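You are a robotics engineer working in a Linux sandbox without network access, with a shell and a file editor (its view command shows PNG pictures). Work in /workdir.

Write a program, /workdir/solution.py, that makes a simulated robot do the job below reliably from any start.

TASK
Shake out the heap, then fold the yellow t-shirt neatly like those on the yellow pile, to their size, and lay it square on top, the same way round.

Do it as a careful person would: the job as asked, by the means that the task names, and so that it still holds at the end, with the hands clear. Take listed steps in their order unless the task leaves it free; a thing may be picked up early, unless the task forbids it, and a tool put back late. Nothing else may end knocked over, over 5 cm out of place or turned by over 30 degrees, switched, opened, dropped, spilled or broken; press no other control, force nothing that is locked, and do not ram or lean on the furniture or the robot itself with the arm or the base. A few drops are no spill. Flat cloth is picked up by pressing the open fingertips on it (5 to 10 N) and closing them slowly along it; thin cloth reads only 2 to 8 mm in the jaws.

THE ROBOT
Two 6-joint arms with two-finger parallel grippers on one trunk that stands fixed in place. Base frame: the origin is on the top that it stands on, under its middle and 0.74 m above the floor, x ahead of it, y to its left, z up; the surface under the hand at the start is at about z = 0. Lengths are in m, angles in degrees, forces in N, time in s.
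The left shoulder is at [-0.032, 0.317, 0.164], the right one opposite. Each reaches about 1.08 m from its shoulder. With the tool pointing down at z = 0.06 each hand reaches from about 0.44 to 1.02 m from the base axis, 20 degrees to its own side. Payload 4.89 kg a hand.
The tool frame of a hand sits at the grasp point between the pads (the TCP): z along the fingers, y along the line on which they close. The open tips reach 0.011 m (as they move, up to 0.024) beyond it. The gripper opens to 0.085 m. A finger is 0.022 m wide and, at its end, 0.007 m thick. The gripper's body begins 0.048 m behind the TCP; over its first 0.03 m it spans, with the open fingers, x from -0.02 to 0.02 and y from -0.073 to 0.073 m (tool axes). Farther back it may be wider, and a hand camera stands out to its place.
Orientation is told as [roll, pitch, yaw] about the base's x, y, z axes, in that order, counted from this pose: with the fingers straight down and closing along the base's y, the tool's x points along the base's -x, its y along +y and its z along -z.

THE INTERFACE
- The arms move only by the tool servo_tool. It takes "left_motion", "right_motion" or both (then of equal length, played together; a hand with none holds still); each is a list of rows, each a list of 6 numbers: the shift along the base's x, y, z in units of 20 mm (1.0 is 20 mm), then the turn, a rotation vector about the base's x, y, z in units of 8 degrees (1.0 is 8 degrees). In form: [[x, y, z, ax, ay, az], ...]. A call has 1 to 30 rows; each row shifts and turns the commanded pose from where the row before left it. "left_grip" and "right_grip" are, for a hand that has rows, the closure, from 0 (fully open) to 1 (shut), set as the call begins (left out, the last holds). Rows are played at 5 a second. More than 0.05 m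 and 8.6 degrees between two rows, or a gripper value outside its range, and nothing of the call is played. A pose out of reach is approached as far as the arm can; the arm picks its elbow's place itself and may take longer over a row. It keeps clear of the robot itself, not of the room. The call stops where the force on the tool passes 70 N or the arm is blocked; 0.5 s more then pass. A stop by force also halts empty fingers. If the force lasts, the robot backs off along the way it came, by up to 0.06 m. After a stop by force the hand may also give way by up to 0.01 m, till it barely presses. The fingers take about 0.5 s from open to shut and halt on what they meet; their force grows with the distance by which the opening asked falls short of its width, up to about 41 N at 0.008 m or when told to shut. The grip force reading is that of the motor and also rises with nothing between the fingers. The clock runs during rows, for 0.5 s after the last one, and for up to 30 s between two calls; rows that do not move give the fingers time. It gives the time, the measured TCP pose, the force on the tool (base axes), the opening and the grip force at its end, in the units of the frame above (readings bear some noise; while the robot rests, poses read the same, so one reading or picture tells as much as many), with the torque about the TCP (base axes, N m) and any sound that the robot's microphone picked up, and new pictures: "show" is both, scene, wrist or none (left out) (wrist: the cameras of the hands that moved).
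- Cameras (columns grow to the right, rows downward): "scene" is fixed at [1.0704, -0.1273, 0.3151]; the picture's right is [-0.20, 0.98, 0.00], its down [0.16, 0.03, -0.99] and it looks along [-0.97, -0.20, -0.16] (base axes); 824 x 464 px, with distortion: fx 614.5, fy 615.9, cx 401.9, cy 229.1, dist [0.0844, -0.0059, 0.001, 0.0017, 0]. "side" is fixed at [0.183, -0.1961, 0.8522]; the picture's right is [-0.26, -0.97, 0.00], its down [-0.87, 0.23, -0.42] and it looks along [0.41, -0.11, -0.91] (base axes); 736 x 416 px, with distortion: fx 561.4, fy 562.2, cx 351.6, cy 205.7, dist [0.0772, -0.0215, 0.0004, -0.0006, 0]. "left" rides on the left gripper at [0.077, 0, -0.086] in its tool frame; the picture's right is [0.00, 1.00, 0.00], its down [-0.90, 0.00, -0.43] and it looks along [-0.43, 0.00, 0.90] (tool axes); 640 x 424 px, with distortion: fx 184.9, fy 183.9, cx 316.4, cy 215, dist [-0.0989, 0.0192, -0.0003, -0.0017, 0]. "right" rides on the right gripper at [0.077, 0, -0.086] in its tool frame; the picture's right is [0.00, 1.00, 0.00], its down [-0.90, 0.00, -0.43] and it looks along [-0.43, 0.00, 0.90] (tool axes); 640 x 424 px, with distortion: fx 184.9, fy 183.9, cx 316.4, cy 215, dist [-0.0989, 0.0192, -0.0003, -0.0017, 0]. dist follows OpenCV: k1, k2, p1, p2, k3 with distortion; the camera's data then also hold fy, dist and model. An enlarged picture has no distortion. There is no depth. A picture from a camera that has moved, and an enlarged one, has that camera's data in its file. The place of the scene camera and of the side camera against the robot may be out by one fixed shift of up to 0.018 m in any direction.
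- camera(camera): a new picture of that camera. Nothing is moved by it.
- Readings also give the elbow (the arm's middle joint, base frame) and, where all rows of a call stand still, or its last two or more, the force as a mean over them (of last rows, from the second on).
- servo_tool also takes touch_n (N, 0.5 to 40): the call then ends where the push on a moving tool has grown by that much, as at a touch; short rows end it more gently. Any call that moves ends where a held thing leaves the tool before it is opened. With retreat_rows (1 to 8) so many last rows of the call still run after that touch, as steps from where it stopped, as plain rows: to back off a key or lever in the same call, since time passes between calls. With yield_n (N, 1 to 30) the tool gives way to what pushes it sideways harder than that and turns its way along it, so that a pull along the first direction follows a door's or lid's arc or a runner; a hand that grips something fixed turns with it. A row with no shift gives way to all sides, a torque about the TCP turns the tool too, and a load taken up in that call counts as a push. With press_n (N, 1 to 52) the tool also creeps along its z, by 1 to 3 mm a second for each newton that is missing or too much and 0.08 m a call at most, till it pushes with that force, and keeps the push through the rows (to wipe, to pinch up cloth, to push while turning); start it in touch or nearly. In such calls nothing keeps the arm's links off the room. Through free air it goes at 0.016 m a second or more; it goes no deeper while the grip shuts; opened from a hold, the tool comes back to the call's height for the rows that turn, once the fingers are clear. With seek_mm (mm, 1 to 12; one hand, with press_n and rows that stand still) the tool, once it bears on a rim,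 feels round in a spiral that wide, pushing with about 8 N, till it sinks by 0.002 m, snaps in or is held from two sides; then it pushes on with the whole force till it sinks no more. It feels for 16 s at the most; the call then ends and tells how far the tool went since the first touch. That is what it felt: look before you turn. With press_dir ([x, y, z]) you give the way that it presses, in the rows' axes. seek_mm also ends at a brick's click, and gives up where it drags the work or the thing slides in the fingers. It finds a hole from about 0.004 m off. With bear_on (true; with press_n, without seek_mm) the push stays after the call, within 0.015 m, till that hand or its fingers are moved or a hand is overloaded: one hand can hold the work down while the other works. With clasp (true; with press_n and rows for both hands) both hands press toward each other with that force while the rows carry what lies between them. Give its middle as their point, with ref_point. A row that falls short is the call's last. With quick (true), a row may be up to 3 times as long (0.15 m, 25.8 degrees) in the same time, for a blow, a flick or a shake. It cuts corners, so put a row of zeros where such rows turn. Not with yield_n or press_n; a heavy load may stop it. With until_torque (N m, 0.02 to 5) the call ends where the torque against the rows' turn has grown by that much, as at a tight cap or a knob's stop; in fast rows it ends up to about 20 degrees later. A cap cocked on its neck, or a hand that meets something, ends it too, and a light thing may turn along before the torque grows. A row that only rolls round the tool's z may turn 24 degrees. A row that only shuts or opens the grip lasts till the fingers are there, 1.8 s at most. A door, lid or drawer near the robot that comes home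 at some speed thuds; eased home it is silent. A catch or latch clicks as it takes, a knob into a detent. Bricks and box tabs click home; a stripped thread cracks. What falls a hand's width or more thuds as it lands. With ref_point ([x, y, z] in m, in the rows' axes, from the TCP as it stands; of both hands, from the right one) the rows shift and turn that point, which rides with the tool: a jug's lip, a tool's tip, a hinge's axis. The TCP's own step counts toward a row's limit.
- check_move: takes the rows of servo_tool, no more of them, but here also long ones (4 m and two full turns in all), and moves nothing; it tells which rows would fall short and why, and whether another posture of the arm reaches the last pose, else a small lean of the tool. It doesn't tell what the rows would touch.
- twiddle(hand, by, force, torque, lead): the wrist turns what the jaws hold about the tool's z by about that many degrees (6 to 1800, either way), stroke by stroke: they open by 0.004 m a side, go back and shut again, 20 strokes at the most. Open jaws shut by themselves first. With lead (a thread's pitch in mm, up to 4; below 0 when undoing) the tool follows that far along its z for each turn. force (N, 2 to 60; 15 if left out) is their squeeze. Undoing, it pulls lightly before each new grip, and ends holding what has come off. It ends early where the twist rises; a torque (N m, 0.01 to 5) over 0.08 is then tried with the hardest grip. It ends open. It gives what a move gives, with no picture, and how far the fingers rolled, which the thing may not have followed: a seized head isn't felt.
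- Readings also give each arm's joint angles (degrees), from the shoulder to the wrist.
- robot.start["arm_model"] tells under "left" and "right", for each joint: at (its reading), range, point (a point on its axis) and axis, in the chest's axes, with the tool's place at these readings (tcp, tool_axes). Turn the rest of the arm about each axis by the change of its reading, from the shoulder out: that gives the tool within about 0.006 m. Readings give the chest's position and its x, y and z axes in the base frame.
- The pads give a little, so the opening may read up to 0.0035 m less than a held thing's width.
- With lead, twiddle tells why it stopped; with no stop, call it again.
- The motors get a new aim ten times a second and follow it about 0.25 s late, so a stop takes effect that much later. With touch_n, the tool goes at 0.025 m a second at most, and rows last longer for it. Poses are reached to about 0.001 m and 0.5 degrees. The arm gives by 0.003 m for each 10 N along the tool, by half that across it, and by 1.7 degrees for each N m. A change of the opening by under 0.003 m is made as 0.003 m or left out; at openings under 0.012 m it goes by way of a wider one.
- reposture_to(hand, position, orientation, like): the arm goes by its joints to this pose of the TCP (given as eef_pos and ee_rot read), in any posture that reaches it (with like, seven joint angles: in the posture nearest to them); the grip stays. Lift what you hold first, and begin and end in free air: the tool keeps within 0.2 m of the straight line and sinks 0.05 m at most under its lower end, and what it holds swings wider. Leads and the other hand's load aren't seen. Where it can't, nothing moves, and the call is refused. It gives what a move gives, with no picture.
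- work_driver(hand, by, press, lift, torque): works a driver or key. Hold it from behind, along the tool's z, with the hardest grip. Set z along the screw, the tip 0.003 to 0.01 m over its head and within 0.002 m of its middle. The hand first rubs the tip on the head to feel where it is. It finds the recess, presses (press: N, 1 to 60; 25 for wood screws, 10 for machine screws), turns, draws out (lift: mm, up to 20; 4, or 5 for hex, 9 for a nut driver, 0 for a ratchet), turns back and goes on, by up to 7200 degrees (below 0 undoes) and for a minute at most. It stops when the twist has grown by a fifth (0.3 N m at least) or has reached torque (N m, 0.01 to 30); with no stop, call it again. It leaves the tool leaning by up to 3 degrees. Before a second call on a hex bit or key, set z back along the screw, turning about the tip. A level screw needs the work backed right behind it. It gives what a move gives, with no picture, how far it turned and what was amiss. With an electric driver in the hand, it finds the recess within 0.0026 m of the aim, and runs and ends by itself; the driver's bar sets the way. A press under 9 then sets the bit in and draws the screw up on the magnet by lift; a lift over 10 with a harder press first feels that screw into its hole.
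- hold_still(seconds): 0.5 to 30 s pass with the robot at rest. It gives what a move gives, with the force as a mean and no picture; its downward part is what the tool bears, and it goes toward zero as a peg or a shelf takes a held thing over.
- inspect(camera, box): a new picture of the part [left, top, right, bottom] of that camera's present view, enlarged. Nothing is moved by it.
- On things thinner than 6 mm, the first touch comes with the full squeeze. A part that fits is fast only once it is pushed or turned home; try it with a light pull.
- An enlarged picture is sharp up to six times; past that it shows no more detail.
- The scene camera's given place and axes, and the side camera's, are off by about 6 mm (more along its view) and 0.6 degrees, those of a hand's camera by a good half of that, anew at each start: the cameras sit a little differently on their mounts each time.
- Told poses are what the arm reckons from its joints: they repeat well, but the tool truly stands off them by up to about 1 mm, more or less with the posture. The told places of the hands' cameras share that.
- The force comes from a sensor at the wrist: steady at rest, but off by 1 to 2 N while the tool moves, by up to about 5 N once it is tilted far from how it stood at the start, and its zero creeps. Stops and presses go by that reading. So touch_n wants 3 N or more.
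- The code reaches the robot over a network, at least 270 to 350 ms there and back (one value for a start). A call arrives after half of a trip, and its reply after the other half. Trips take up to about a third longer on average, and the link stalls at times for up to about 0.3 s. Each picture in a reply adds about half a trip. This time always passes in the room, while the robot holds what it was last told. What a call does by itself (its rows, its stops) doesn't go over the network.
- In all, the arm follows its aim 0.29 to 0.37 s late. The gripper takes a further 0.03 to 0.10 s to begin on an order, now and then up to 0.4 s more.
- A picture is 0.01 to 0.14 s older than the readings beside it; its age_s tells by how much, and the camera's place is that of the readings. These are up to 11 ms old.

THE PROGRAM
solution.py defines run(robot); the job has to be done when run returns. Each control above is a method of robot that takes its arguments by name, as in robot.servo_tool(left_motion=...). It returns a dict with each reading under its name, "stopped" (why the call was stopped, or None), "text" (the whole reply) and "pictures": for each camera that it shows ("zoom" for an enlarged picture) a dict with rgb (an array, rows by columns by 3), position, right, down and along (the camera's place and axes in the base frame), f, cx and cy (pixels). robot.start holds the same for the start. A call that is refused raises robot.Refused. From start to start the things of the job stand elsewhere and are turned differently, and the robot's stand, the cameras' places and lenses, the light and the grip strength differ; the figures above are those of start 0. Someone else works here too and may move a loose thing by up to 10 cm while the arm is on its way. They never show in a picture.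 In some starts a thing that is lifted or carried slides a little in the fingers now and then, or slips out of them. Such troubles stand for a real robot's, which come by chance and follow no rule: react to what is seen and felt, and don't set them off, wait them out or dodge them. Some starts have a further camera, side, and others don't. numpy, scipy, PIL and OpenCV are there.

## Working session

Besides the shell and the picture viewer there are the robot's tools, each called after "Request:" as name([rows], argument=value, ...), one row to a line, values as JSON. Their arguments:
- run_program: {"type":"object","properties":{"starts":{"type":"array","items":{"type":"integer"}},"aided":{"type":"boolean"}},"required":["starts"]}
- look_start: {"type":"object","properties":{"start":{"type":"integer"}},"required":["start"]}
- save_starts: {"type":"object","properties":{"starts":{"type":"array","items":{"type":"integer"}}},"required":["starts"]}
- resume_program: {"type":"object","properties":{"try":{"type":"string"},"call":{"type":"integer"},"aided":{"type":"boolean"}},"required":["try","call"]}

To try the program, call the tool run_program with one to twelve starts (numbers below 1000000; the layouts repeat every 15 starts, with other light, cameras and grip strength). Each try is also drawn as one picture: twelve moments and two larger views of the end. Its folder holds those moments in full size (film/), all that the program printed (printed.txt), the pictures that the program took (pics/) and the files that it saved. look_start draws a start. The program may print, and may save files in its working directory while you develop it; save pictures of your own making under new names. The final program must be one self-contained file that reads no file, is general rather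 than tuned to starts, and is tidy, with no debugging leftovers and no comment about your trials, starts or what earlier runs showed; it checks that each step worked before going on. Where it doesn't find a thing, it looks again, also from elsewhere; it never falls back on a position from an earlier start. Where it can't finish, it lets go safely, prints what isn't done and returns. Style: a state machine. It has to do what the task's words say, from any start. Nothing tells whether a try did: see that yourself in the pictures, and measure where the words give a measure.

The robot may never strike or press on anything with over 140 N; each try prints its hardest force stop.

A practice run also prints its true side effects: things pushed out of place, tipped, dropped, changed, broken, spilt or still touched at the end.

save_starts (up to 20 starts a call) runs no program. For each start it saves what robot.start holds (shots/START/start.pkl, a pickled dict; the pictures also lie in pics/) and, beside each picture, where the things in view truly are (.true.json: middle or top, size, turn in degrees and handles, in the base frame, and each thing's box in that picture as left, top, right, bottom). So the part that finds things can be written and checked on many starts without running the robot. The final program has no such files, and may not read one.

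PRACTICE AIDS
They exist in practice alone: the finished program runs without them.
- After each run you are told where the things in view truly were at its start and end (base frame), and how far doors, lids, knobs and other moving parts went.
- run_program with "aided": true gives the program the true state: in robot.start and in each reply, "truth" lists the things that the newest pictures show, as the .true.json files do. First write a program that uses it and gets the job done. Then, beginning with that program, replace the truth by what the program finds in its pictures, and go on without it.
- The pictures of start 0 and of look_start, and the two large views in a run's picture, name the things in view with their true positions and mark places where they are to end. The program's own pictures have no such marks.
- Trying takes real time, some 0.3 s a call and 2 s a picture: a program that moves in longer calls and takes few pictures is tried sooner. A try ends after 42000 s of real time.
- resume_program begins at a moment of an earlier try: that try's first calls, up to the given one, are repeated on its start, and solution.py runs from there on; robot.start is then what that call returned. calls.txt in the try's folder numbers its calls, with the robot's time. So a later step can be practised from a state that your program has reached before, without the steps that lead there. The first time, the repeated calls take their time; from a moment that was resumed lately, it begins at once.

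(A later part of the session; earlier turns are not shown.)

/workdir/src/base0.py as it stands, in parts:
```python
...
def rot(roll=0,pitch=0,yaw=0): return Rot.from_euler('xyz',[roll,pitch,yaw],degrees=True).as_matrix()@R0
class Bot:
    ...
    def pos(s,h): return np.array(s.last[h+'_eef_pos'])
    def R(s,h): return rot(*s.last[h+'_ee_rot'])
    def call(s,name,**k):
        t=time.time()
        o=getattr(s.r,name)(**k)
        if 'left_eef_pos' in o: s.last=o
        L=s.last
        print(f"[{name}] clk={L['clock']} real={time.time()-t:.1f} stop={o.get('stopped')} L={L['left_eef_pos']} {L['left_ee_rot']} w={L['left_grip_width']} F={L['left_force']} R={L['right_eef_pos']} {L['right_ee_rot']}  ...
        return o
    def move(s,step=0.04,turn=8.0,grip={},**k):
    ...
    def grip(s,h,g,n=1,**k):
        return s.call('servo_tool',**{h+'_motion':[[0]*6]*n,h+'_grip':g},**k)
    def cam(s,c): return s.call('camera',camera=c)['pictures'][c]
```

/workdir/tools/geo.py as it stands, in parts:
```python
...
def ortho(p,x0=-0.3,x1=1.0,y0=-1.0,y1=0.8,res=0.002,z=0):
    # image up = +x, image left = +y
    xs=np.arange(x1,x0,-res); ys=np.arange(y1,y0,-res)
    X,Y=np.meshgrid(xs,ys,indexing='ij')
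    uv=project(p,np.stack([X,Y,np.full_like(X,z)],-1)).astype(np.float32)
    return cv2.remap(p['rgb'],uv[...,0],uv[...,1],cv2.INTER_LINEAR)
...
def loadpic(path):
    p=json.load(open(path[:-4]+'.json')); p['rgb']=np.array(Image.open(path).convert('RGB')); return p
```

Request:
run_program(starts=[9], aided=true)

```text
start 9: the program ran to its end; ended at 20 s after 12 calls; force stops 0; side effects: tee is still touched; picture: runs/004_start9/film.png
truly, at the start (base frame, m): yellow t-shirt middle [0.374, 0.415, 0.032], its own corners (two of the hem, then the upper outer ends) [[0.399, 0.339, 0.001], [0.373, 0.407, 0.001], [0.456, 0.488, 0.001], [0.314, 0.341, 0.001]], the middle of its top edge [0.374, 0.502, 0.005], 21% lying open
truly, at the end (base frame, m): yellow t-shirt middle [0.404, 0.193, 0.538], its own corners (two of the hem, then the upper outer ends) [[0.415, 0.156, 0.476], [0.411, 0.187, 0.542], [0.452, 0.23, 0.449], [0.383, 0.145, 0.386]], the middle of its top edge [0.386, 0.216, 0.451], 11% lying open; folded yellow t-shirt middle [0.131, -0.193, 0.031], turned -93.0 degrees; folded yellow t-shirt middle [0.141, -0.193, 0.01], turned -96.0 degrees
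.4003, 0.1995, 0.6188] [0.0, 0.0, 0.0] w=0.0088 F=[-0.6, 0.2, -0.5] R=[0.4004, -0.2006, 0.2999] [0.0, -0.1, 89.7] w=0.0853 F=[-0.6, 0.4, 0.0]
[servo_tool] clk=16.3 real=31.6 stop=None L=[0.4002, 0.1998, 0.6188] [0.0, 0.0, 0.0] w=0.0088 F=[-0.6, -0.1, -0.6] R=[0.399, -0.2, 0.2997] [-0.5, -49.9, 90.3] w=0.0853 F=[-1.2, -0.9, -1.3]
[hold_still] clk=18.1 real=21.1 stop=None L=[0.4002, 0.1998, 0.6187] [0.0, 0.0, 0.0] w=0.0088 F=[-0.7, 0.0, -0.7] R=[0.3989, -0.2001, 0.2996] [-0.4, -49.8, 90.2] w=0.0853 F=[-1.5, -0.5, -0.9]
clock: 18.1
left_eef_pos: [0.4002, 0.1998, 0.6187]
left_ee_rot: [0.0, 0.0, 0.0]
left_force: [-0.7, 0.0, -0.7]
left_mean force: [-0.72, 0.07, -0.65]
left_moment: [-0.06, -0.09, 0.0]
left_grip_width: 0.0088
left_finger_force: 35.0
left_joint angles: [13.6, 0.0, 0.0, 46.1, 46.1, 90.0, 13.6]
left_elbow: [0.0579, 0.4129, 0.5889]
right_eef_pos: [0.3989, -0.2001, 0.2996]
right_ee_rot: [-0.4, -49.8, 90.2]
right_force: [-1.5, -0.5, -0.9]
right_mean force: [-1.48, -0.89, -1.25]
right_moment: [0.11, -0.18, -0.2]
right_grip_width: 0.0853
right_finger_force: 0.0
right_joint angles: [-17.3, -23.4, 0.0, 123.0, 80.4, 43.1, -115.8]
right_elbow: [-0.0989, -0.363, 0.5539]
chest position: [0.0001, 0.0001, 0.164]
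chest axes: [[1.0, 0.0, 0.0], [0.0, 1.0, 0.0], [0.0, 0.0, 1.0]] [{'name': 'yellow t-shirt', 'centre': [0.404, 0.193, 0.538], 'corners': [[0.337, 0.199, 0.425], [0.429, 0.117, 0.465], [0.499, 0.189, 0.523], [0.431, 0.254, 0.476]], 'top_z': 0.64, 'own_corners': [[0.415, 0.156, 0.476], [0.411, 0.187, 0.542], [0.452, 0.23, 0.449], [0.383, 0.145, 0.386]], 'lies_open': 0.11, 'neck': [0.386, 0.216, 0.451]}, {'name': 'folded yellow t-shirt', 'centre': [0.131, -0.193, 0.031], 'size': [0.189, 0.229, 0.021], 'yaw': -93.0, 'tilt': 0, 'foot_top_z': [0.021, 0.042]}, {'name': 'folded yellow t-shirt', 'centre': [0.141, -0.193, 0.01], 'size': [0.189, 0.229, 0.021], 'yaw': -96.0, 'tilt': 0, 'foot_top_z': [-0.002, 0.022]}]
[camera] clk=18.1 real=4.9 stop=None L=[0.4002, 0.1998, 0.6187] [0.0, 0.0, 0.0] w=0.0088 F=[-0.7, 0.0, -0.7] R=[0.3989, -0.2001, 0.2996] [-0.4, -49.8, 90.2] w=0.0853 F=[-1.5, -0.5, -0.9]
[camera] clk=18.1 real=6.6 stop=None L=[0.4002, 0.1998, 0.6187] [0.0, 0.0, 0.0] w=0.0088 F=[-0.7, 0.0, -0.7] R=[0.3989, -0.2001, 0.2996] [-0.4, -49.8, 90.2] w=0.0853 F=[-1.5, -0.5, -0.9]
[camera] clk=18.1 real=6.8 stop=None L=[0.4002, 0.1998, 0.6187] [0.0, 0.0, 0.0] w=0.0088 F=[-0.7, 0.0, -0.7] R=[0.3989, -0.2001, 0.2996] [-0.4, -49.8, 90.2] w=0.0853 F=[-1.5, -0.5, -0.9]
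```

```bash
cd /workdir; ls runs/*; 
```

```text
runs/003_start9:
pics

runs/004_start9:
calls.txt
film
film.png
pics
printed.txt
solution.py
```

```bash
cd /workdir; cat runs/004_start9/printed.txt | cut -c1-200 | head -30; cat runs/004_start9/calls.txt | cut -c1-200; ls runs/004_start9/pics runs/004_start9/film
```

```text
[servo_tool] clk=2.1 real=2.3 stop=None L=[0.3747, 0.415, 0.2499] [0.1, -0.1, 0.0] w=0.0853 F=[0.4, -0.1, 0.6] R=[0.3495, -0.1502, 0.3502] [0.4, 0.0, 0.1] w=0.0853 F=[-0.4, 0.1, 0.2]
[camera] clk=2.1 real=1.3 stop=None L=[0.3747, 0.415, 0.2499] [0.1, -0.1, 0.0] w=0.0853 F=[0.4, -0.1, 0.6] R=[0.3495, -0.1502, 0.3502] [0.4, 0.0, 0.1] w=0.0853 F=[-0.4, 0.1, 0.2]
[inspect] clk=2.1 real=1.2 stop=None L=[0.3747, 0.415, 0.2499] [0.1, -0.1, 0.0] w=0.0853 F=[0.4, -0.1, 0.6] R=[0.3495, -0.1502, 0.3502] [0.4, 0.0, 0.1] w=0.0853 F=[-0.4, 0.1, 0.2]
{'position': array([0.2974, 0.4161, 0.3358]), 'right': array([-5.e-04,  1.e+00, -3.e-04]), 'down': array([9.023e-01, 5.000e-04, 4.312e-01]), 'along': array([ 4.312e-01, -1.000e-04, -9.023e-01]), 'f': 
[servo_tool] clk=5.0 real=6.2 stop=None L=[0.3734, 0.4148, 0.0598] [-0.1, 0.1, 0.0] w=0.0853 F=[-0.1, -0.1, 0.6] R=[0.3494, -0.1502, 0.3503] [0.1, 0.0, 0.1] w=0.0853 F=[-0.3, 0.2, 0.1]
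[servo_tool] clk=8.0 real=40.0 stop=None L=[0.3734, 0.4149, 0.0602] [0.0, 0.0, 0.0] w=0.0092 F=[0.3, -0.1, 1.8] R=[0.3494, -0.1502, 0.3503] [0.1, 0.0, 0.1] w=0.0853 F=[-0.2, 0.6, 0.1]
clock: 8.0
left_eef_pos: [0.3734, 0.4149, 0.0602]
left_ee_rot: [0.0, 0.0, 0.0]
left_force: [0.3, -0.1, 1.8]
left_mean force: [0.07, -0.08, 1.14]
left_moment: [0.01, 0.07, 0.02]
left_grip_width: 0.0092
left_finger_force: 34.4
left_joint angles: [-24.4, -12.9, 0.0, 147.7, 134.8, 89.9, -24.4]
left_elbow: [-0.024, 0.374, 0.5782]
right_eef_pos: [0.3494, -0.1502, 0.3503]
right_ee_rot: [0.1, 0.0, 0.1]
right_force: [-0.2, 0.6, 0.1]
right_mean force: [-0.25, 0.43, 0.15]
right_moment: [-0.07, -0.02, 0.0]
right_grip_width: 0.0853
right_finger_force: 0.0
right_joint angles: [23.1, -16.3, 0.0, 103.4, 87.1, 89.9, 23.0]
right_elbow: [-0.0531, -0.4599, 0.572]
left joints allow a turn about the tool's z of: [150.0, -200.0]
chest position: [0.0001, 0.0001, 0.164]
chest axes: [[1.0, 0.0, 0.0], [0.0, 1.0, 0.0], [0.0, 0.0, 1.0]]
[servo_tool] clk=10.6 real=37.4 stop=None L=[0.3746, 0.4151, 0.3495] [-0.1, 0.0, 0.0] w=0.0088 F=[-0.6, -0.4, -0.3] R=[0.3494, -0.1502, 0.3503] [0.1, 0.0, 0.1] w=0.0853 F=[-0.5, 0.6, 0.2]
[servo_tool] clk=13.9 real=42.9 stop=None L=[0.4003, 0.1995, 0.6188] [0.0, 0.0, 0.0] w=0.0088 F=[-0.6, 0.2, -0.5] R=[0.4004, -0.2006, 0.2999] [0.0, -0.1, 89.7] w=0.0853 F=[-0.6, 0.4, 0.0]
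1 2.1 s servo_tool
2 2.4 s camera
3 2.9 s inspect
4 5.0 s servo_tool
5 8.0 s servo_tool
6 10.6 s servo_tool
7 13.9 s servo_tool
8 16.3 s servo_tool
9 18.1 s hold_still
10 18.5 s camera
11 18.9 s camera
12 19.5 s camera
runs/004_start9/film:
00_0s.png
01_0s.png
02_5s.png
03_5s.png
04_11s.png
05_11s.png
06_16s.png
07_16s.png
08_19s.png
09_19s.png
10_20s.png
11_20s.png

runs/004_start9/pics:
000_left.json
000_left.png
000_right.json
000_right.png
000_scene.json
000_scene.png
000_side.json
000_side.png
002_left.json
002_left.png
003_zoom.json
003_zoom.png
013_right.json
013_right.png
014_scene.json
014_scene.png
015_side.json
015_side.png
```

View /workdir/runs/004_start9/film.png

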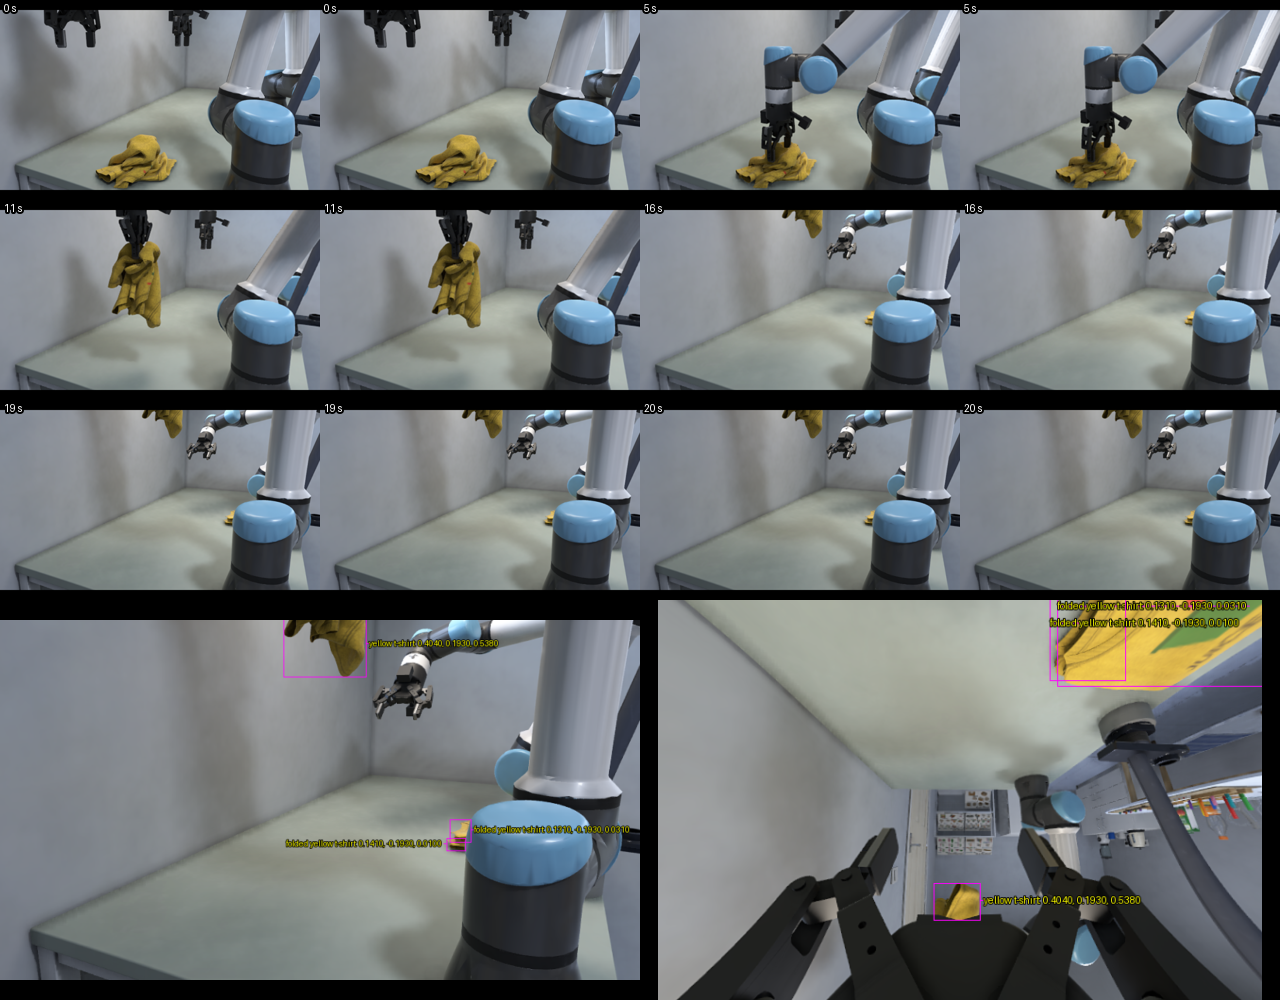

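```bash
cd /workdir; cat runs/004_start9/pics/003_zoom.json; python3 -c "
from PIL import Image
print(Image.open('runs/004_start9/pics/003_zoom.png').size)
import pickle,numpy as np
for i in (9,1):
  s=pickle.load(open(f'shots/{i}/start.pkl','rb'))
  for h in ('left','right'):
    m=s['arm_model'][h]
    P=np.array(m['point']);A=np.array(m['axis'])
    print(h,m['at']);print(np.c_[P,A]);print(m['tcp'])
"
```

```text
{"position": [0.2974, 0.4161, 0.3358], "right": [-0.0005, 1.0, -0.0003], "down": [0.9023, 0.0005, 0.4312], "along": [0.4312, -0.0001, -0.9023], "f": 407.1, "cx": 310.1, "cy": 223.3, "age_s": 0.025}(640, 422)
left [-33.22, -11.72, 0.0, 97.51, 85.81, 89.97, -33.23]
[[ 6.000e-02  4.200e-01  0.000e+00  0.000e+00  0.000e+00 -1.000e+00]
 [ 1.356e-01  3.045e-01  0.000e+00 -5.478e-01  8.366e-01  0.000e+00]
 [ 1.356e-01  3.045e-01  0.000e+00  0.000e+00  0.000e+00  0.000e+00]
 [-8.400e-03  3.669e-01  4.162e-01 -5.478e-01  8.366e-01  0.000e+00]
 [ 3.187e-01  5.810e-01  4.449e-01  5.478e-01 -8.366e-01  0.000e+00]
 [ 3.883e-01  4.748e-01  4.450e-01  8.366e-01  5.478e-01  3.000e-04]
 [ 4.720e-01  5.295e-01  3.450e-01 -5.000e-04  3.000e-04  1.000e+00]]
[0.472, 0.5295, 0.2029]
right [43.34, 10.59, 0.0, 75.6, 86.28, 89.91, 43.31]
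[[ 6.000e-02 -4.200e-01  0.000e+00  0.000e+00  0.000e+00  1.000e+00]
 [-3.470e-02 -3.196e-01  0.000e+00 -6.863e-01  7.273e-01  0.000e+00]
 [-3.470e-02 -3.196e-01  0.000e+00  0.000e+00  0.000e+00  0.000e+00]
 [ 1.120e-01 -3.613e-01  4.178e-01 -6.863e-01  7.273e-01  0.000e+00]
 [ 3.965e-01 -9.290e-02  4.438e-01  6.863e-01 -7.273e-01  0.000e+00]
 [ 3.093e-01 -5.000e-04  4.438e-01 -7.273e-01 -6.863e-01 -1.500e-03]
 [ 3.820e-01  6.840e-02  3.440e-01  1.000e-04  2.200e-03 -1.000e+00]]
[0.382, 0.0687, 0.2019]
left [-36.27, -2.13, 0.0, 103.55, 101.42, 90.02, -36.25]
[[ 6.000e-02  4.200e-01  0.000e+00  0.000e+00  0.000e+00 -1.000e+00]
 [ 1.416e-01  3.087e-01  0.000e+00 -5.916e-01  8.062e-01  0.000e+00]
 [ 1.416e-01  3.087e-01  0.000e+00  0.000e+00  0.000e+00  0.000e+00]
 [ 5.140e-02  4.050e-01  4.247e-01 -5.916e-01  8.062e-01  0.000e+00]
 [ 3.612e-01  6.324e-01  3.471e-01  5.916e-01 -8.062e-01  0.000e+00]
 [ 4.363e-01  5.300e-01  3.471e-01  8.062e-01  5.916e-01  0.000e+00]
 [ 5.170e-01  5.891e-01  2.471e-01  1.000e-04 -2.000e-04  1.000e+00]]
[0.5169, 0.5892, 0.1051]
right [38.99, 19.38, 0.0, 67.98, 87.34, 90.0, 38.98]
[[ 6.000e-02 -4.200e-01  0.000e+00  0.000e+00  0.000e+00  1.000e+00]
 [-2.680e-02 -3.127e-01  0.000e+00 -6.291e-01  7.773e-01  0.000e+00]
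 [-2.680e-02 -3.127e-01  0.000e+00  0.000e+00  0.000e+00  0.000e+00]
 [ 1.652e-01 -3.258e-01  4.010e-01 -6.291e-01  7.773e-01  0.000e+00]
 [ 4.696e-01 -7.950e-02  4.190e-01  6.291e-01 -7.773e-01  0.000e+00]
 [ 3.897e-01  1.920e-02  4.190e-01 -7.773e-01 -6.291e-01  3.000e-04]
 [ 4.674e-01  8.210e-02  3.190e-01 -2.000e-04 -2.000e-04 -1.000e+00]]
[0.4674, 0.0821, 0.1769]
```

View /workdir/runs/004_start9/pics/003_zoom.png

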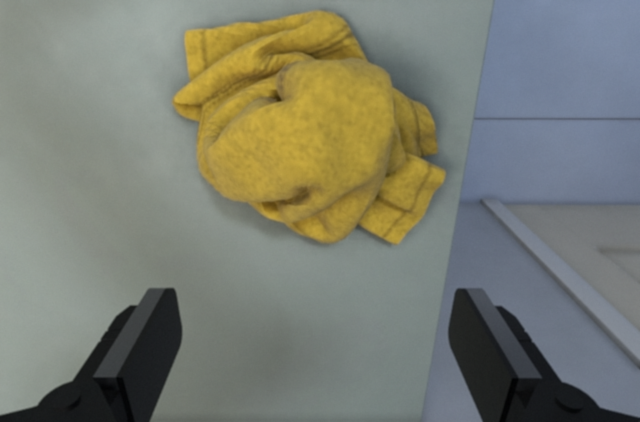

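```bash
cd /workdir; cat >> src/base0.py <<'E'
    def rows(s,grip={},**k):
        a={}
        for h in('left','right'):
            if h in k:
                a[h+'_motion']=[[float(v) for v in (list(np.array(r[:3])/0.02)+(list(np.array(r[3:])/8) if len(r)>3 else [0,0,0]))] for r in k.pop(h)]
                if h in grip: a[h+'_grip']=grip[h]
        return s.call('servo_tool',**a,**k)
    def tee(s):
        for o in (s.last,s.r.start):
            for t in o.get('truth',[]):
                if t['name']=='yellow t-shirt': return t
E
cat > src/e2.py <<'E'
def run(robot):
    b=Bot(robot)
    t=b.tee(); c=np.array(t['centre'])
    v={0.374:0,0.375:1,0.379:2,0.386:3}[round(c[0],3)]
    if v==3:
        b.move(left=([c[0],c[1],0.15],rot()),right=([0.42,-0.3,0.35],rot(0,-25,-90)))
        b.move(left=([c[0],c[1],0.09],rot()))
        b.grip('left',1.0)
    else:
        p=np.array(t['own_corners'][2 if v!=1 else 3]); d=(c-p)[:2]; d/=np.linalg.norm(d)
        p[:2]+=d*0.012
        yaw=(math.degrees(math.atan2(d[1],d[0]))-90+90)%180-90
        if v==2: yaw=(yaw+180)%180-90
        b.move(left=([p[0],p[1],0.15],rot(0,0,yaw)),right=([0.42,-0.3,0.35],rot(0,-25,-90)),grip={'left':0.45})
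        b.move(left=([p[0],p[1],0.03],rot(0,0,yaw)))
        o=b.rows(left=[[0,0,0]]*4,press_n=7); print(o['text'][:300])
        b.cam('left')
        o=b.rows(left=[[0,0,0]]*3,press_n=7,grip={'left':1.0},show='wrist'); print(o['text'][:300])
    p=b.pos('left')
    b.move(left=([p[0],p[1],0.25],None),step=0.05)
    b.move(left=([0.42,0.2,0.68],rot()),right=([0.42,-0.3,0.35],rot(0,64,-90)),step=0.05)
    b.cam('right'); print(b.tee())
    b.rows(left=[[0,0,-0.1],[0,0,0],[0,0,0.1],[0,0,0]]*3,quick=True)
    b.cam('right'); print(b.tee())
    b.move(left=([0.42,0.0,0.55],rot()),right=([0.35,-0.5,0.4],rot(0,0,-90)),step=0.05)
    b.move(left=([0.42,0.45,0.04],rot()),step=0.05)
    b.move(right=([0.48,0.05,0.45],rot(0,25,0)),step=0.05)
    b.cam('right'); print(b.tee())
E
cat src/base0.py src/e2.py > solution.py
```

```text
(no output)
```

Request:
run_program(starts=[9,10,11,12], aided=true)

```text
start 9: the program ran to its end; ended at 38 s after 14 calls; force stops 0; side effects: tee is still touched; picture: runs/005_start9/film.png
truly, at the start (base frame, m): yellow t-shirt middle [0.374, 0.415, 0.032], its own corners (two of the hem, then the upper outer ends) [[0.399, 0.339, 0.001], [0.373, 0.407, 0.001], [0.456, 0.488, 0.001], [0.314, 0.341, 0.001]], the middle of its top edge [0.374, 0.502, 0.005], 21% lying open
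truly, at the end (base frame, m): yellow t-shirt middle [0.395, 0.231, 0.016], its own corners (two of the hem, then the upper outer ends) [[0.455, 0.002, 0.002], [0.362, 0.21, 0.005], [0.423, 0.45, 0.014], [0.36, 0.083, 0.002]], the middle of its top edge [0.446, 0.285, 0.008], 38% lying open
ool] clk=19.2 real=39.6 stop=None L=[0.42, 0.2006, 0.6809] [-0.2, -0.4, 0.2] w=0.0031 F=[-0.5, 0.1, 0.0] R=[0.4207, -0.301, 0.3507] [-0.4, 64.2, -90.4] w=0.0853 F=[-1.2, -2.3, -2.0]
[camera] clk=19.2 real=5.6 stop=None L=[0.42, 0.2006, 0.6809] [-0.2, -0.4, 0.2] w=0.0031 F=[-0.5, 0.1, 0.0] R=[0.4207, -0.301, 0.3507] [-0.4, 64.2, -90.4] w=0.0853 F=[-1.2, -2.3, -2.0]
{'name': 'yellow t-shirt', 'centre': [0.4, 0.192, 0.418], 'corners': [[0.332, 0.229, 0.218], [0.358, 0.11, 0.288], [0.49, 0.182, 0.484], [0.46, 0.231, 0.384]], 'top_z': 0.678, 'own_corners': [[0.439, 0.148, 0.204], [0.371, 0.226, 0.357], [0.423, 0.201, 0.654], [0.359, 0.224, 0.219]], 'lies_open': 0.1, 'neck': [0.471, 0.191, 0.437]}
[servo_tool] clk=26.3 real=66.2 stop=None L=[0.4201, 0.1999, 0.6807] [-0.1, -0.1, 0.1] w=0.0031 F=[-0.8, 0.1, -0.6] R=[0.4207, -0.301, 0.3506] [-0.4, 64.1, -90.4] w=0.0853 F=[-1.0, -1.5, -1.9]
[camera] clk=26.3 real=5.7 stop=None L=[0.4201, 0.1999, 0.6807] [-0.1, -0.1, 0.1] w=0.0031 F=[-0.8, 0.1, -0.6] R=[0.4207, -0.301, 0.3506] [-0.4, 64.1, -90.4] w=0.0853 F=[-1.0, -1.5, -1.9]
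{'name': 'yellow t-shirt', 'centre': [0.401, 0.195, 0.419], 'corners': [[0.344, 0.246, 0.218], [0.347, 0.123, 0.287], [0.487, 0.167, 0.486], [0.467, 0.219, 0.386]], 'top_z': 0.678, 'own_corners': [[0.435, 0.154, 0.204], [0.38, 0.234, 0.357], [0.423, 0.2, 0.654], [0.369, 0.235, 0.22]], 'lies_open': 0.1, 'neck': [0.47, 0.178, 0.438]}
[servo_tool] clk=29.6 real=33.6 stop=None L=[0.4199, 0.0002, 0.5503] [-0.1, -0.2, 0.1] w=0.0031 F=[-0.1, 0.4, -0.9] R=[0.3493, -0.4996, 0.4006] [-0.1, 0.2, -90.3] w=0.0853 F=[0.0, 0.4, 0.5]
[servo_tool] clk=33.4 real=46.6 stop=None L=[0.4199, 0.4498, 0.0409] [0.1, -0.1, 0.0] w=0.0031 F=[-0.3, 0.0, 0.2] R=[0.3494, -0.4998, 0.4004] [-0.1, 0.1, -90.3] w=0.0853 F=[-0.2, 0.3, 0.2]
[servo_tool] clk=36.9 real=50.0 stop=None L=[0.4199, 0.4498, 0.0408] [0.1, 0.0, 0.0] w=0.0031 F=[-1.0, -0.1, -0.3] R=[0.4796, 0.0499, 0.4491] [0.1, 24.7, 0.3] w=0.0853 F=[0.4, -0.3, -0.7]
[camera] clk=36.9 real=5.7 stop=None L=[0.4199, 0.4498, 0.0408] [0.1, 0.0, 0.0] w=0.0031 F=[-1.0, -0.1, -0.3] R=[0.4796, 0.0499, 0.4491] [0.1, 24.7, 0.3] w=0.0853 F=[0.4, -0.3, -0.7]
{'name': 'yellow t-shirt', 'centre': [0.395, 0.231, 0.016], 'corners': [[0.332, 0.074, 0.018], [0.461, 0.006, 0.01], [0.445, 0.45, 0.017], [0.398, 0.463, 0.02]], 'top_z': 0.047, 'own_corners': [[0.455, 0.002, 0.002], [0.362, 0.21, 0.005], [0.423, 0.45, 0.014], [0.36, 0.083, 0.002]], 'lies_open': 0.38, 'neck': [0.446, 0.285, 0.008]}

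start 10: the program ran to its end; ended at 37 s after 14 calls; force stops 0; side effects: tee is still touched; picture: runs/005_start10/film.png
truly, at the start (base frame, m): yellow t-shirt middle [0.375, 0.391, 0.032], its own corners (two of the hem, then the upper outer ends) [[0.36, 0.313, 0.001], [0.37, 0.385, 0.001], [0.483, 0.415, 0.001], [0.287, 0.357, 0.001]], the middle of its top edge [0.418, 0.467, 0.005], 21% lying open
truly, at the end (base frame, m): yellow t-shirt middle [0.409, 0.283, 0.018], its own corners (two of the hem, then the upper outer ends) [[0.449, 0.193, 0.022], [0.423, 0.108, 0.002], [0.386, 0.098, 0.003], [0.418, 0.378, 0.03]], the middle of its top edge [0.326, 0.289, 0.002], 37% lying open
p=None L=[0.4205, 0.2005, 0.6804] [-0.2, 0.1, -0.4] w=0.0032 F=[0.0, 0.1, -0.5] R=[0.4199, -0.2995, 0.3506] [-0.3, 64.1, -90.4] w=0.0853 F=[-0.1, -0.8, 0.8]
[camera] clk=19.0 real=6.0 stop=None L=[0.4205, 0.2005, 0.6804] [-0.2, 0.1, -0.4] w=0.0032 F=[0.0, 0.1, -0.5] R=[0.4199, -0.2995, 0.3506] [-0.3, 64.1, -90.4] w=0.0853 F=[-0.1, -0.8, 0.8]
{'name': 'yellow t-shirt', 'centre': [0.412, 0.202, 0.463], 'corners': [[0.328, 0.248, 0.344], [0.377, 0.145, 0.332], [0.501, 0.173, 0.361], [0.49, 0.247, 0.317]], 'top_z': 0.669, 'own_corners': [[0.415, 0.139, 0.399], [0.429, 0.245, 0.238], [0.405, 0.162, 0.274], [0.417, 0.174, 0.588]], 'lies_open': 0.13, 'neck': [0.344, 0.229, 0.484]}
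[servo_tool] clk=26.2 real=82.2 stop=None L=[0.4207, 0.2009, 0.6803] [-0.2, 0.0, -0.4] w=0.0032 F=[0.0, -0.1, -0.8] R=[0.4202, -0.2998, 0.3506] [-0.3, 64.0, -90.4] w=0.0853 F=[-0.2, -0.2, 0.7]
[camera] clk=26.2 real=6.4 stop=None L=[0.4207, 0.2009, 0.6803] [-0.2, 0.0, -0.4] w=0.0032 F=[0.0, -0.1, -0.8] R=[0.4202, -0.2998, 0.3506] [-0.3, 64.0, -90.4] w=0.0853 F=[-0.2, -0.2, 0.7]
{'name': 'yellow t-shirt', 'centre': [0.412, 0.201, 0.463], 'corners': [[0.328, 0.245, 0.344], [0.378, 0.142, 0.333], [0.503, 0.173, 0.362], [0.489, 0.247, 0.317]], 'top_z': 0.669, 'own_corners': [[0.418, 0.138, 0.399], [0.427, 0.242, 0.238], [0.406, 0.159, 0.275], [0.419, 0.174, 0.589]], 'lies_open': 0.12, 'neck': [0.344, 0.228, 0.484]}
[servo_tool] clk=29.5 real=36.0 stop=None L=[0.4194, -0.0001, 0.5501] [0.1, 0.1, 0.0] w=0.0032 F=[-0.1, -0.1, -0.5] R=[0.3506, -0.4994, 0.4007] [-0.1, 0.2, -89.8] w=0.0853 F=[0.6, -0.5, -0.9]
[servo_tool] clk=33.3 real=56.0 stop=None L=[0.4196, 0.449, 0.0413] [-0.2, -0.1, -0.1] w=0.0032 F=[-0.3, -0.7, 0.9] R=[0.3507, -0.4993, 0.4006] [-0.1, 0.0, -89.8] w=0.0853 F=[0.9, -0.9, -0.7]
[servo_tool] clk=36.6 real=51.1 stop=None L=[0.4193, 0.4492, 0.0411] [-0.2, -0.1, 0.0] w=0.0032 F=[0.0, -0.7, 0.7] R=[0.4787, 0.0505, 0.4493] [-0.4, 24.7, -0.2] w=0.0853 F=[0.3, -1.7, -0.6]
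[camera] clk=36.6 real=7.8 stop=None L=[0.4193, 0.4492, 0.0411] [-0.2, -0.1, 0.0] w=0.0032 F=[0.0, -0.7, 0.7] R=[0.4787, 0.0505, 0.4493] [-0.4, 24.7, -0.2] w=0.0853 F=[0.3, -1.7, -0.6]
{'name': 'yellow t-shirt', 'centre': [0.409, 0.283, 0.018], 'corners': [[0.329, 0.432, 0.022], [0.367, 0.106, 0.016], [0.523, 0.195, 0.009], [0.45, 0.449, 0.02]], 'top_z': 0.049, 'own_corners': [[0.449, 0.193, 0.022], [0.423, 0.108, 0.002], [0.386, 0.098, 0.003], [0.418, 0.378, 0.03]], 'lies_open': 0.37, 'neck': [0.326, 0.289, 0.002]}

start 11: the program ran to its end; ended at 33 s after 14 calls; force stops 0; side effects: tee is still touched; picture: runs/005_start11/film.png
truly, at the start (base frame, m): yellow t-shirt middle [0.379, 0.36, 0.032], its own corners (two of the hem, then the upper outer ends) [[0.352, 0.286, 0.001], [0.373, 0.356, 0.001], [0.489, 0.367, 0.001], [0.286, 0.34, 0.001]], the middle of its top edge [0.433, 0.429, 0.005], 21% lying open
truly, at the end (base frame, m): yellow t-shirt middle [0.413, 0.269, 0.015], its own corners (two of the hem, then the upper outer ends) [[0.488, 0.042, 0.002], [0.46, 0.254, 0.002], [0.434, 0.45, 0.026], [0.323, 0.141, 0.006]], the middle of its top edge [0.363, 0.261, 0.021], 37% lying open
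l=48.3 stop=None L=[0.4194, 0.2002, 0.6796] [-0.3, 0.1, -0.4] w=0.0048 F=[0.2, -0.4, -0.3] R=[0.4199, -0.3009, 0.3502] [-0.7, 63.7, -90.6] w=0.0852 F=[-1.4, -3.3, 3.3]
[camera] clk=15.6 real=5.9 stop=None L=[0.4194, 0.2002, 0.6796] [-0.3, 0.1, -0.4] w=0.0048 F=[0.2, -0.4, -0.3] R=[0.4199, -0.3009, 0.3502] [-0.7, 63.7, -90.6] w=0.0852 F=[-1.4, -3.3, 3.3]
{'name': 'yellow t-shirt', 'centre': [0.392, 0.208, 0.434], 'corners': [[0.331, 0.233, 0.24], [0.411, 0.118, 0.419], [0.476, 0.172, 0.246], [0.352, 0.297, 0.277]], 'top_z': 0.683, 'own_corners': [[0.463, 0.162, 0.219], [0.467, 0.229, 0.37], [0.433, 0.199, 0.665], [0.343, 0.209, 0.238]], 'lies_open': 0.11, 'neck': [0.415, 0.135, 0.47]}
[servo_tool] clk=22.2 real=72.9 stop=None L=[0.4196, 0.2003, 0.6799] [-0.3, -0.1, -0.3] w=0.0048 F=[-0.2, -0.4, -0.5] R=[0.4198, -0.3007, 0.3501] [-0.8, 63.7, -90.7] w=0.0852 F=[-1.2, -3.3, 3.1]
[camera] clk=22.2 real=5.4 stop=None L=[0.4196, 0.2003, 0.6799] [-0.3, -0.1, -0.3] w=0.0048 F=[-0.2, -0.4, -0.5] R=[0.4198, -0.3007, 0.3501] [-0.8, 63.7, -90.7] w=0.0852 F=[-1.2, -3.3, 3.1]
{'name': 'yellow t-shirt', 'centre': [0.394, 0.207, 0.435], 'corners': [[0.336, 0.26, 0.255], [0.41, 0.103, 0.525], [0.482, 0.175, 0.247], [0.353, 0.295, 0.278]], 'top_z': 0.683, 'own_corners': [[0.469, 0.165, 0.22], [0.462, 0.204, 0.369], [0.434, 0.2, 0.666], [0.348, 0.207, 0.239]], 'lies_open': 0.1, 'neck': [0.4, 0.12, 0.474]}
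[servo_tool] clk=25.1 real=33.9 stop=None L=[0.4203, -0.0004, 0.55] [0.1, -0.2, -0.2] w=0.0048 F=[-0.4, 0.4, -0.6] R=[0.3503, -0.4994, 0.3995] [-0.1, 0.3, -90.0] w=0.0852 F=[-0.2, -0.3, -0.2]
[servo_tool] clk=28.9 real=58.1 stop=None L=[0.4202, 0.4511, 0.0404] [0.2, -0.1, 0.3] w=0.0048 F=[0.1, -0.3, 0.0] R=[0.3505, -0.4995, 0.3994] [-0.1, 0.1, -89.9] w=0.0852 F=[0.0, -0.1, 0.1]
[servo_tool] clk=32.4 real=57.6 stop=None L=[0.4202, 0.4512, 0.0405] [-0.1, 0.0, 0.3] w=0.0048 F=[-0.4, -0.2, 0.2] R=[0.4795, 0.0503, 0.4498] [0.0, 25.1, 0.1] w=0.0852 F=[-0.7, -0.9, 0.6]
[camera] clk=32.4 real=5.7 stop=None L=[0.4202, 0.4512, 0.0405] [-0.1, 0.0, 0.3] w=0.0048 F=[-0.4, -0.2, 0.2] R=[0.4795, 0.0503, 0.4498] [0.0, 25.1, 0.1] w=0.0852 F=[-0.7, -0.9, 0.6]
{'name': 'yellow t-shirt', 'centre': [0.413, 0.269, 0.015], 'corners': [[0.382, 0.454, 0.014], [0.318, 0.142, 0.011], [0.495, 0.048, 0.007], [0.443, 0.459, 0.034]], 'top_z': 0.052, 'own_corners': [[0.488, 0.042, 0.002], [0.46, 0.254, 0.002], [0.434, 0.451, 0.026], [0.323, 0.141, 0.006]], 'lies_open': 0.37, 'neck': [0.363, 0.261, 0.021]}

start 12: the program ran to its end; ended at 31 s after 12 calls; force stops 0; side effects: tee is still touched; picture: runs/005_start12/film.png
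truly, at the start (base frame, m): yellow t-shirt middle [0.386, 0.359, 0.032], its own corners (two of the hem, then the upper outer ends) [[0.389, 0.28, 0.001], [0.382, 0.352, 0.001], [0.485, 0.407, 0.001], [0.308, 0.306, 0.001]], the middle of its top edge [0.41, 0.443, 0.005], 21% lying open
truly, at the end (base frame, m): yellow t-shirt middle [0.403, 0.358, 0.02], its own corners (two of the hem, then the upper outer ends) [[0.477, 0.306, 0.002], [0.486, 0.368, 0.002], [0.351, 0.317, 0.001], [0.423, 0.214, 0.002]], the middle of its top edge [0.376, 0.268, 0.01], 25% lying open
[servo_tool] clk=13.6 real=40.5 stop=None L=[0.4203, 0.2005, 0.6795] [0.0, 0.0, 0.0] w=0.0047 F=[0.2, -0.1, -0.7] R=[0.42, -0.2998, 0.3505] [0.3, 64.1, -89.9] w=0.085 F=[-2.6, -1.4, -0.7]
[camera] clk=13.6 real=5.6 stop=None L=[0.4203, 0.2005, 0.6795] [0.0, 0.0, 0.0] w=0.0047 F=[0.2, -0.1, -0.7] R=[0.42, -0.2998, 0.3505] [0.3, 64.1, -89.9] w=0.085 F=[-2.6, -1.4, -0.7]
{'name': 'yellow t-shirt', 'centre': [0.404, 0.201, 0.545], 'corners': [[0.323, 0.137, 0.454], [0.48, 0.153, 0.517], [0.502, 0.251, 0.541], [0.346, 0.281, 0.487]], 'top_z': 0.692, 'own_corners': [[0.463, 0.176, 0.488], [0.47, 0.241, 0.481], [0.355, 0.246, 0.411], [0.411, 0.162, 0.414]], 'lies_open': 0.14, 'neck': [0.378, 0.198, 0.449]}
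[servo_tool] clk=20.4 real=69.4 stop=None L=[0.4203, 0.2008, 0.6794] [0.0, 0.0, 0.0] w=0.0047 F=[0.4, -0.4, -0.6] R=[0.4201, -0.2996, 0.3502] [0.2, 64.0, -89.9] w=0.085 F=[-2.8, -0.9, -0.5]
[camera] clk=20.4 real=4.5 stop=None L=[0.4203, 0.2008, 0.6794] [0.0, 0.0, 0.0] w=0.0047 F=[0.4, -0.4, -0.6] R=[0.4201, -0.2996, 0.3502] [0.2, 64.0, -89.9] w=0.085 F=[-2.8, -0.9, -0.5]
{'name': 'yellow t-shirt', 'centre': [0.405, 0.201, 0.545], 'corners': [[0.322, 0.139, 0.454], [0.479, 0.15, 0.519], [0.504, 0.252, 0.541], [0.353, 0.287, 0.494]], 'top_z': 0.692, 'own_corners': [[0.464, 0.173, 0.489], [0.471, 0.239, 0.481], [0.36, 0.249, 0.411], [0.412, 0.159, 0.414]], 'lies_open': 0.14, 'neck': [0.379, 0.198, 0.449]}
[servo_tool] clk=23.6 real=25.5 stop=None L=[0.4199, -0.0, 0.55] [0.0, 0.0, 0.0] w=0.0047 F=[-0.1, 0.2, -0.7] R=[0.3498, -0.5005, 0.4006] [0.0, 0.5, -90.4] w=0.085 F=[-0.5, -0.2, -0.2]
[servo_tool] clk=27.4 real=46.7 stop=None L=[0.4208, 0.4496, 0.0403] [-0.1, -0.1, 0.0] w=0.0047 F=[0.0, -0.5, 0.8] R=[0.35, -0.5005, 0.4005] [0.0, 0.4, -90.4] w=0.085 F=[-0.5, 0.0, -0.1]
[servo_tool] clk=30.7 real=53.2 stop=None L=[0.4206, 0.4495, 0.0404] [0.0, 0.0, 0.0] w=0.0047 F=[-0.1, -0.2, 0.5] R=[0.4791, 0.0507, 0.4493] [0.0, 24.4, 0.2] w=0.085 F=[-0.7, -1.6, -0.9]
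[camera] clk=30.7 real=7.2 stop=None L=[0.4206, 0.4495, 0.0404] [0.0, 0.0, 0.0] w=0.0047 F=[-0.1, -0.2, 0.5] R=[0.4791, 0.0507, 0.4493] [0.0, 24.4, 0.2] w=0.085 F=[-0.7, -1.6, -0.9]
{'name': 'yellow t-shirt', 'centre': [0.403, 0.358, 0.02], 'corners': [[0.305, 0.265, 0.011], [0.435, 0.214, 0.01], [0.517, 0.412, 0.013], [0.365, 0.465, 0.028]], 'top_z': 0.057, 'own_corners': [[0.477, 0.306, 0.002], [0.486, 0.368, 0.002], [0.351, 0.317, 0.001], [0.423, 0.214, 0.002]], 'lies_open': 0.25, 'neck': [0.376, 0.268, 0.01]}
```

```bash
cd /workdir; ls -la --time-style=full-iso runs/ runs/*/printed.txt
```

```text
-rw-r--r-- 1 agent agent 4736 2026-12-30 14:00:21.289740079 +0000 runs/004_start9/printed.txt
-rw-r--r-- 1 agent agent 4285 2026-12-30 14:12:43.401771380 +0000 runs/005_start10/printed.txt
-rw-r--r-- 1 agent agent 4246 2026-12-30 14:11:42.097768794 +0000 runs/005_start11/printed.txt
-rw-r--r-- 1 agent agent 3249 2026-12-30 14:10:25.497765563 +0000 runs/005_start12/printed.txt
-rw-r--r-- 1 agent agent 4244 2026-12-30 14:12:05.585769785 +0000 runs/005_start9/printed.txt

runs/:
total 32
drwxr-xr-x 8 agent agent 4096 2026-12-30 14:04:52.757751529 +0000 .
drwxr-xr-x 9 agent agent 4096 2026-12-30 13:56:43.639589652 +0000 ..
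drwxr-xr-x 3 agent agent 4096 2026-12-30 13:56:04.665729255 +0000 003_start9
drwxr-xr-x 4 agent agent 4096 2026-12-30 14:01:04.529741903 +0000 004_start9
drwxr-xr-x 4 agent agent 4096 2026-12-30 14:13:43.505773915 +0000 005_start10
drwxr-xr-x 4 agent agent 4096 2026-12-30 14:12:43.897771401 +0000 005_start11
drwxr-xr-x 4 agent agent 4096 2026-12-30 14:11:24.009768031 +0000 005_start12
drwxr-xr-x 4 agent agent 4096 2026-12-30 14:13:03.793772240 +0000 005_start9
```

```bash
cd /workdir; grep -h "^\[" runs/005_start9/printed.txt | cut -c1-130 | head -8;  grep -h "^\[" runs/005_start11/printed.txt | cut -c1-130 | head -8; ls runs/005_start9/pics | grep png | tr '\n' ' '; cat > tools/m2.py <<'E'
import sys,glob;sys.path.insert(0,'tools')
from geo import *
rows=[]
for s in (9,10,11):
    L=sorted(glob.glob(f'runs/005_start{s}/pics/*_left.png'))[1:]; R=sorted(glob.glob(f'runs/005_start{s}/pics/*_right.png'))[1:]
    a=[np.array(Image.open(f).convert('RGB'))[100:400,170:470] for f in L[:2]]
    a.append(cv2.resize(np.array(Image.open(R[1]).convert('RGB'))[110:310,220:420],(300,300),interpolation=cv2.INTER_CUBIC))
    a.append(ortho(loadpic(R[2]),0.25,0.55,-0.05,0.55,0.001)[:300,:600])
    rows.append(np.hstack(a))
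Image.fromarray(np.vstack(rows)).save('view/o.png')
E
python3 tools/m2.py
```

```text
[servo_tool] clk=3.2 real=4.2 stop=None L=[0.447, 0.4802, 0.1497] [-0.3, -0.1, -48.5] w=0.0473 F=[0.2, -0.2, 0.3] R=[0.4205, -0.29
[servo_tool] clk=4.8 real=8.5 stop=None L=[0.4463, 0.48, 0.0307] [0.2, 0.3, -48.4] w=0.0473 F=[0.5, -0.2, 1.0] R=[0.4206, -0.2993,
[servo_tool] clk=6.6 real=26.3 stop=None L=[0.4465, 0.4798, 0.0264] [0.2, 0.3, -48.4] w=0.0473 F=[-0.2, -0.4, 2.6] R=[0.4206, -0.2
[camera] clk=6.6 real=6.4 stop=None L=[0.4465, 0.4798, 0.0264] [0.2, 0.3, -48.4] w=0.0473 F=[-0.2, -0.4, 2.6] R=[0.4206, -0.2993, 
[servo_tool] clk=13.4 real=103.4 stop=None L=[0.4471, 0.4798, 0.028] [0.3, 0.2, -48.4] w=0.0061 F=[-0.1, 1.1, 6.2] R=[0.4206, -0.2
[servo_tool] clk=15.6 real=30.3 stop=None L=[0.4464, 0.4795, 0.2469] [0.4, 0.2, -48.4] w=0.0051 F=[-0.4, 0.4, -0.3] R=[0.4206, -0.
[servo_tool] clk=19.2 real=39.6 stop=None L=[0.42, 0.2006, 0.6809] [-0.2, -0.4, 0.2] w=0.0031 F=[-0.5, 0.1, 0.0] R=[0.4207, -0.301
[camera] clk=19.2 real=5.6 stop=None L=[0.42, 0.2006, 0.6809] [-0.2, -0.4, 0.2] w=0.0031 F=[-0.5, 0.1, 0.0] R=[0.4207, -0.301, 0.3
[servo_tool] clk=3.2 real=4.3 stop=None L=[0.4764, 0.3664, 0.1496] [0.2, -0.1, 3.4] w=0.0472 F=[-0.5, 0.2, 0.2] R=[0.4201, -0.3008
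[servo_tool] clk=4.7 real=6.4 stop=None L=[0.477, 0.3661, 0.0297] [-0.1, 0.2, 3.9] w=0.0472 F=[-0.1, -0.1, 0.2] R=[0.4203, -0.3004
[servo_tool] clk=6.4 real=20.7 stop=None L=[0.4775, 0.3666, 0.0234] [0.2, 0.0, 3.9] w=0.048 F=[-1.4, 0.4, 7.6] R=[0.4202, -0.3004,
[camera] clk=6.4 real=6.5 stop=None L=[0.4775, 0.3666, 0.0234] [0.2, 0.0, 3.9] w=0.048 F=[-1.4, 0.4, 7.6] R=[0.4202, -0.3004, 0.34
[servo_tool] clk=9.8 real=47.2 stop=None L=[0.4779, 0.3666, 0.0263] [0.2, 0.0, 4.1] w=0.0048 F=[0.3, 1.4, 6.0] R=[0.4202, -0.3004,
[servo_tool] clk=12.1 real=35.6 stop=None L=[0.477, 0.3661, 0.248] [0.0, 0.2, 4.1] w=0.0048 F=[0.1, 0.2, -0.8] R=[0.4203, -0.3004,
[servo_tool] clk=15.6 real=48.3 stop=None L=[0.4194, 0.2002, 0.6796] [-0.3, 0.1, -0.4] w=0.0048 F=[0.2, -0.4, -0.3] R=[0.4199, -0.
[camera] clk=15.6 real=5.9 stop=None L=[0.4194, 0.2002, 0.6796] [-0.3, 0.1, -0.4] w=0.0048 F=[0.2, -0.4, -0.3] R=[0.4199, -0.3009,
000_left.png 000_right.png 000_scene.png 000_side.png 005_left.png 006_left.png 011_right.png 014_right.png 019_right.png 
```

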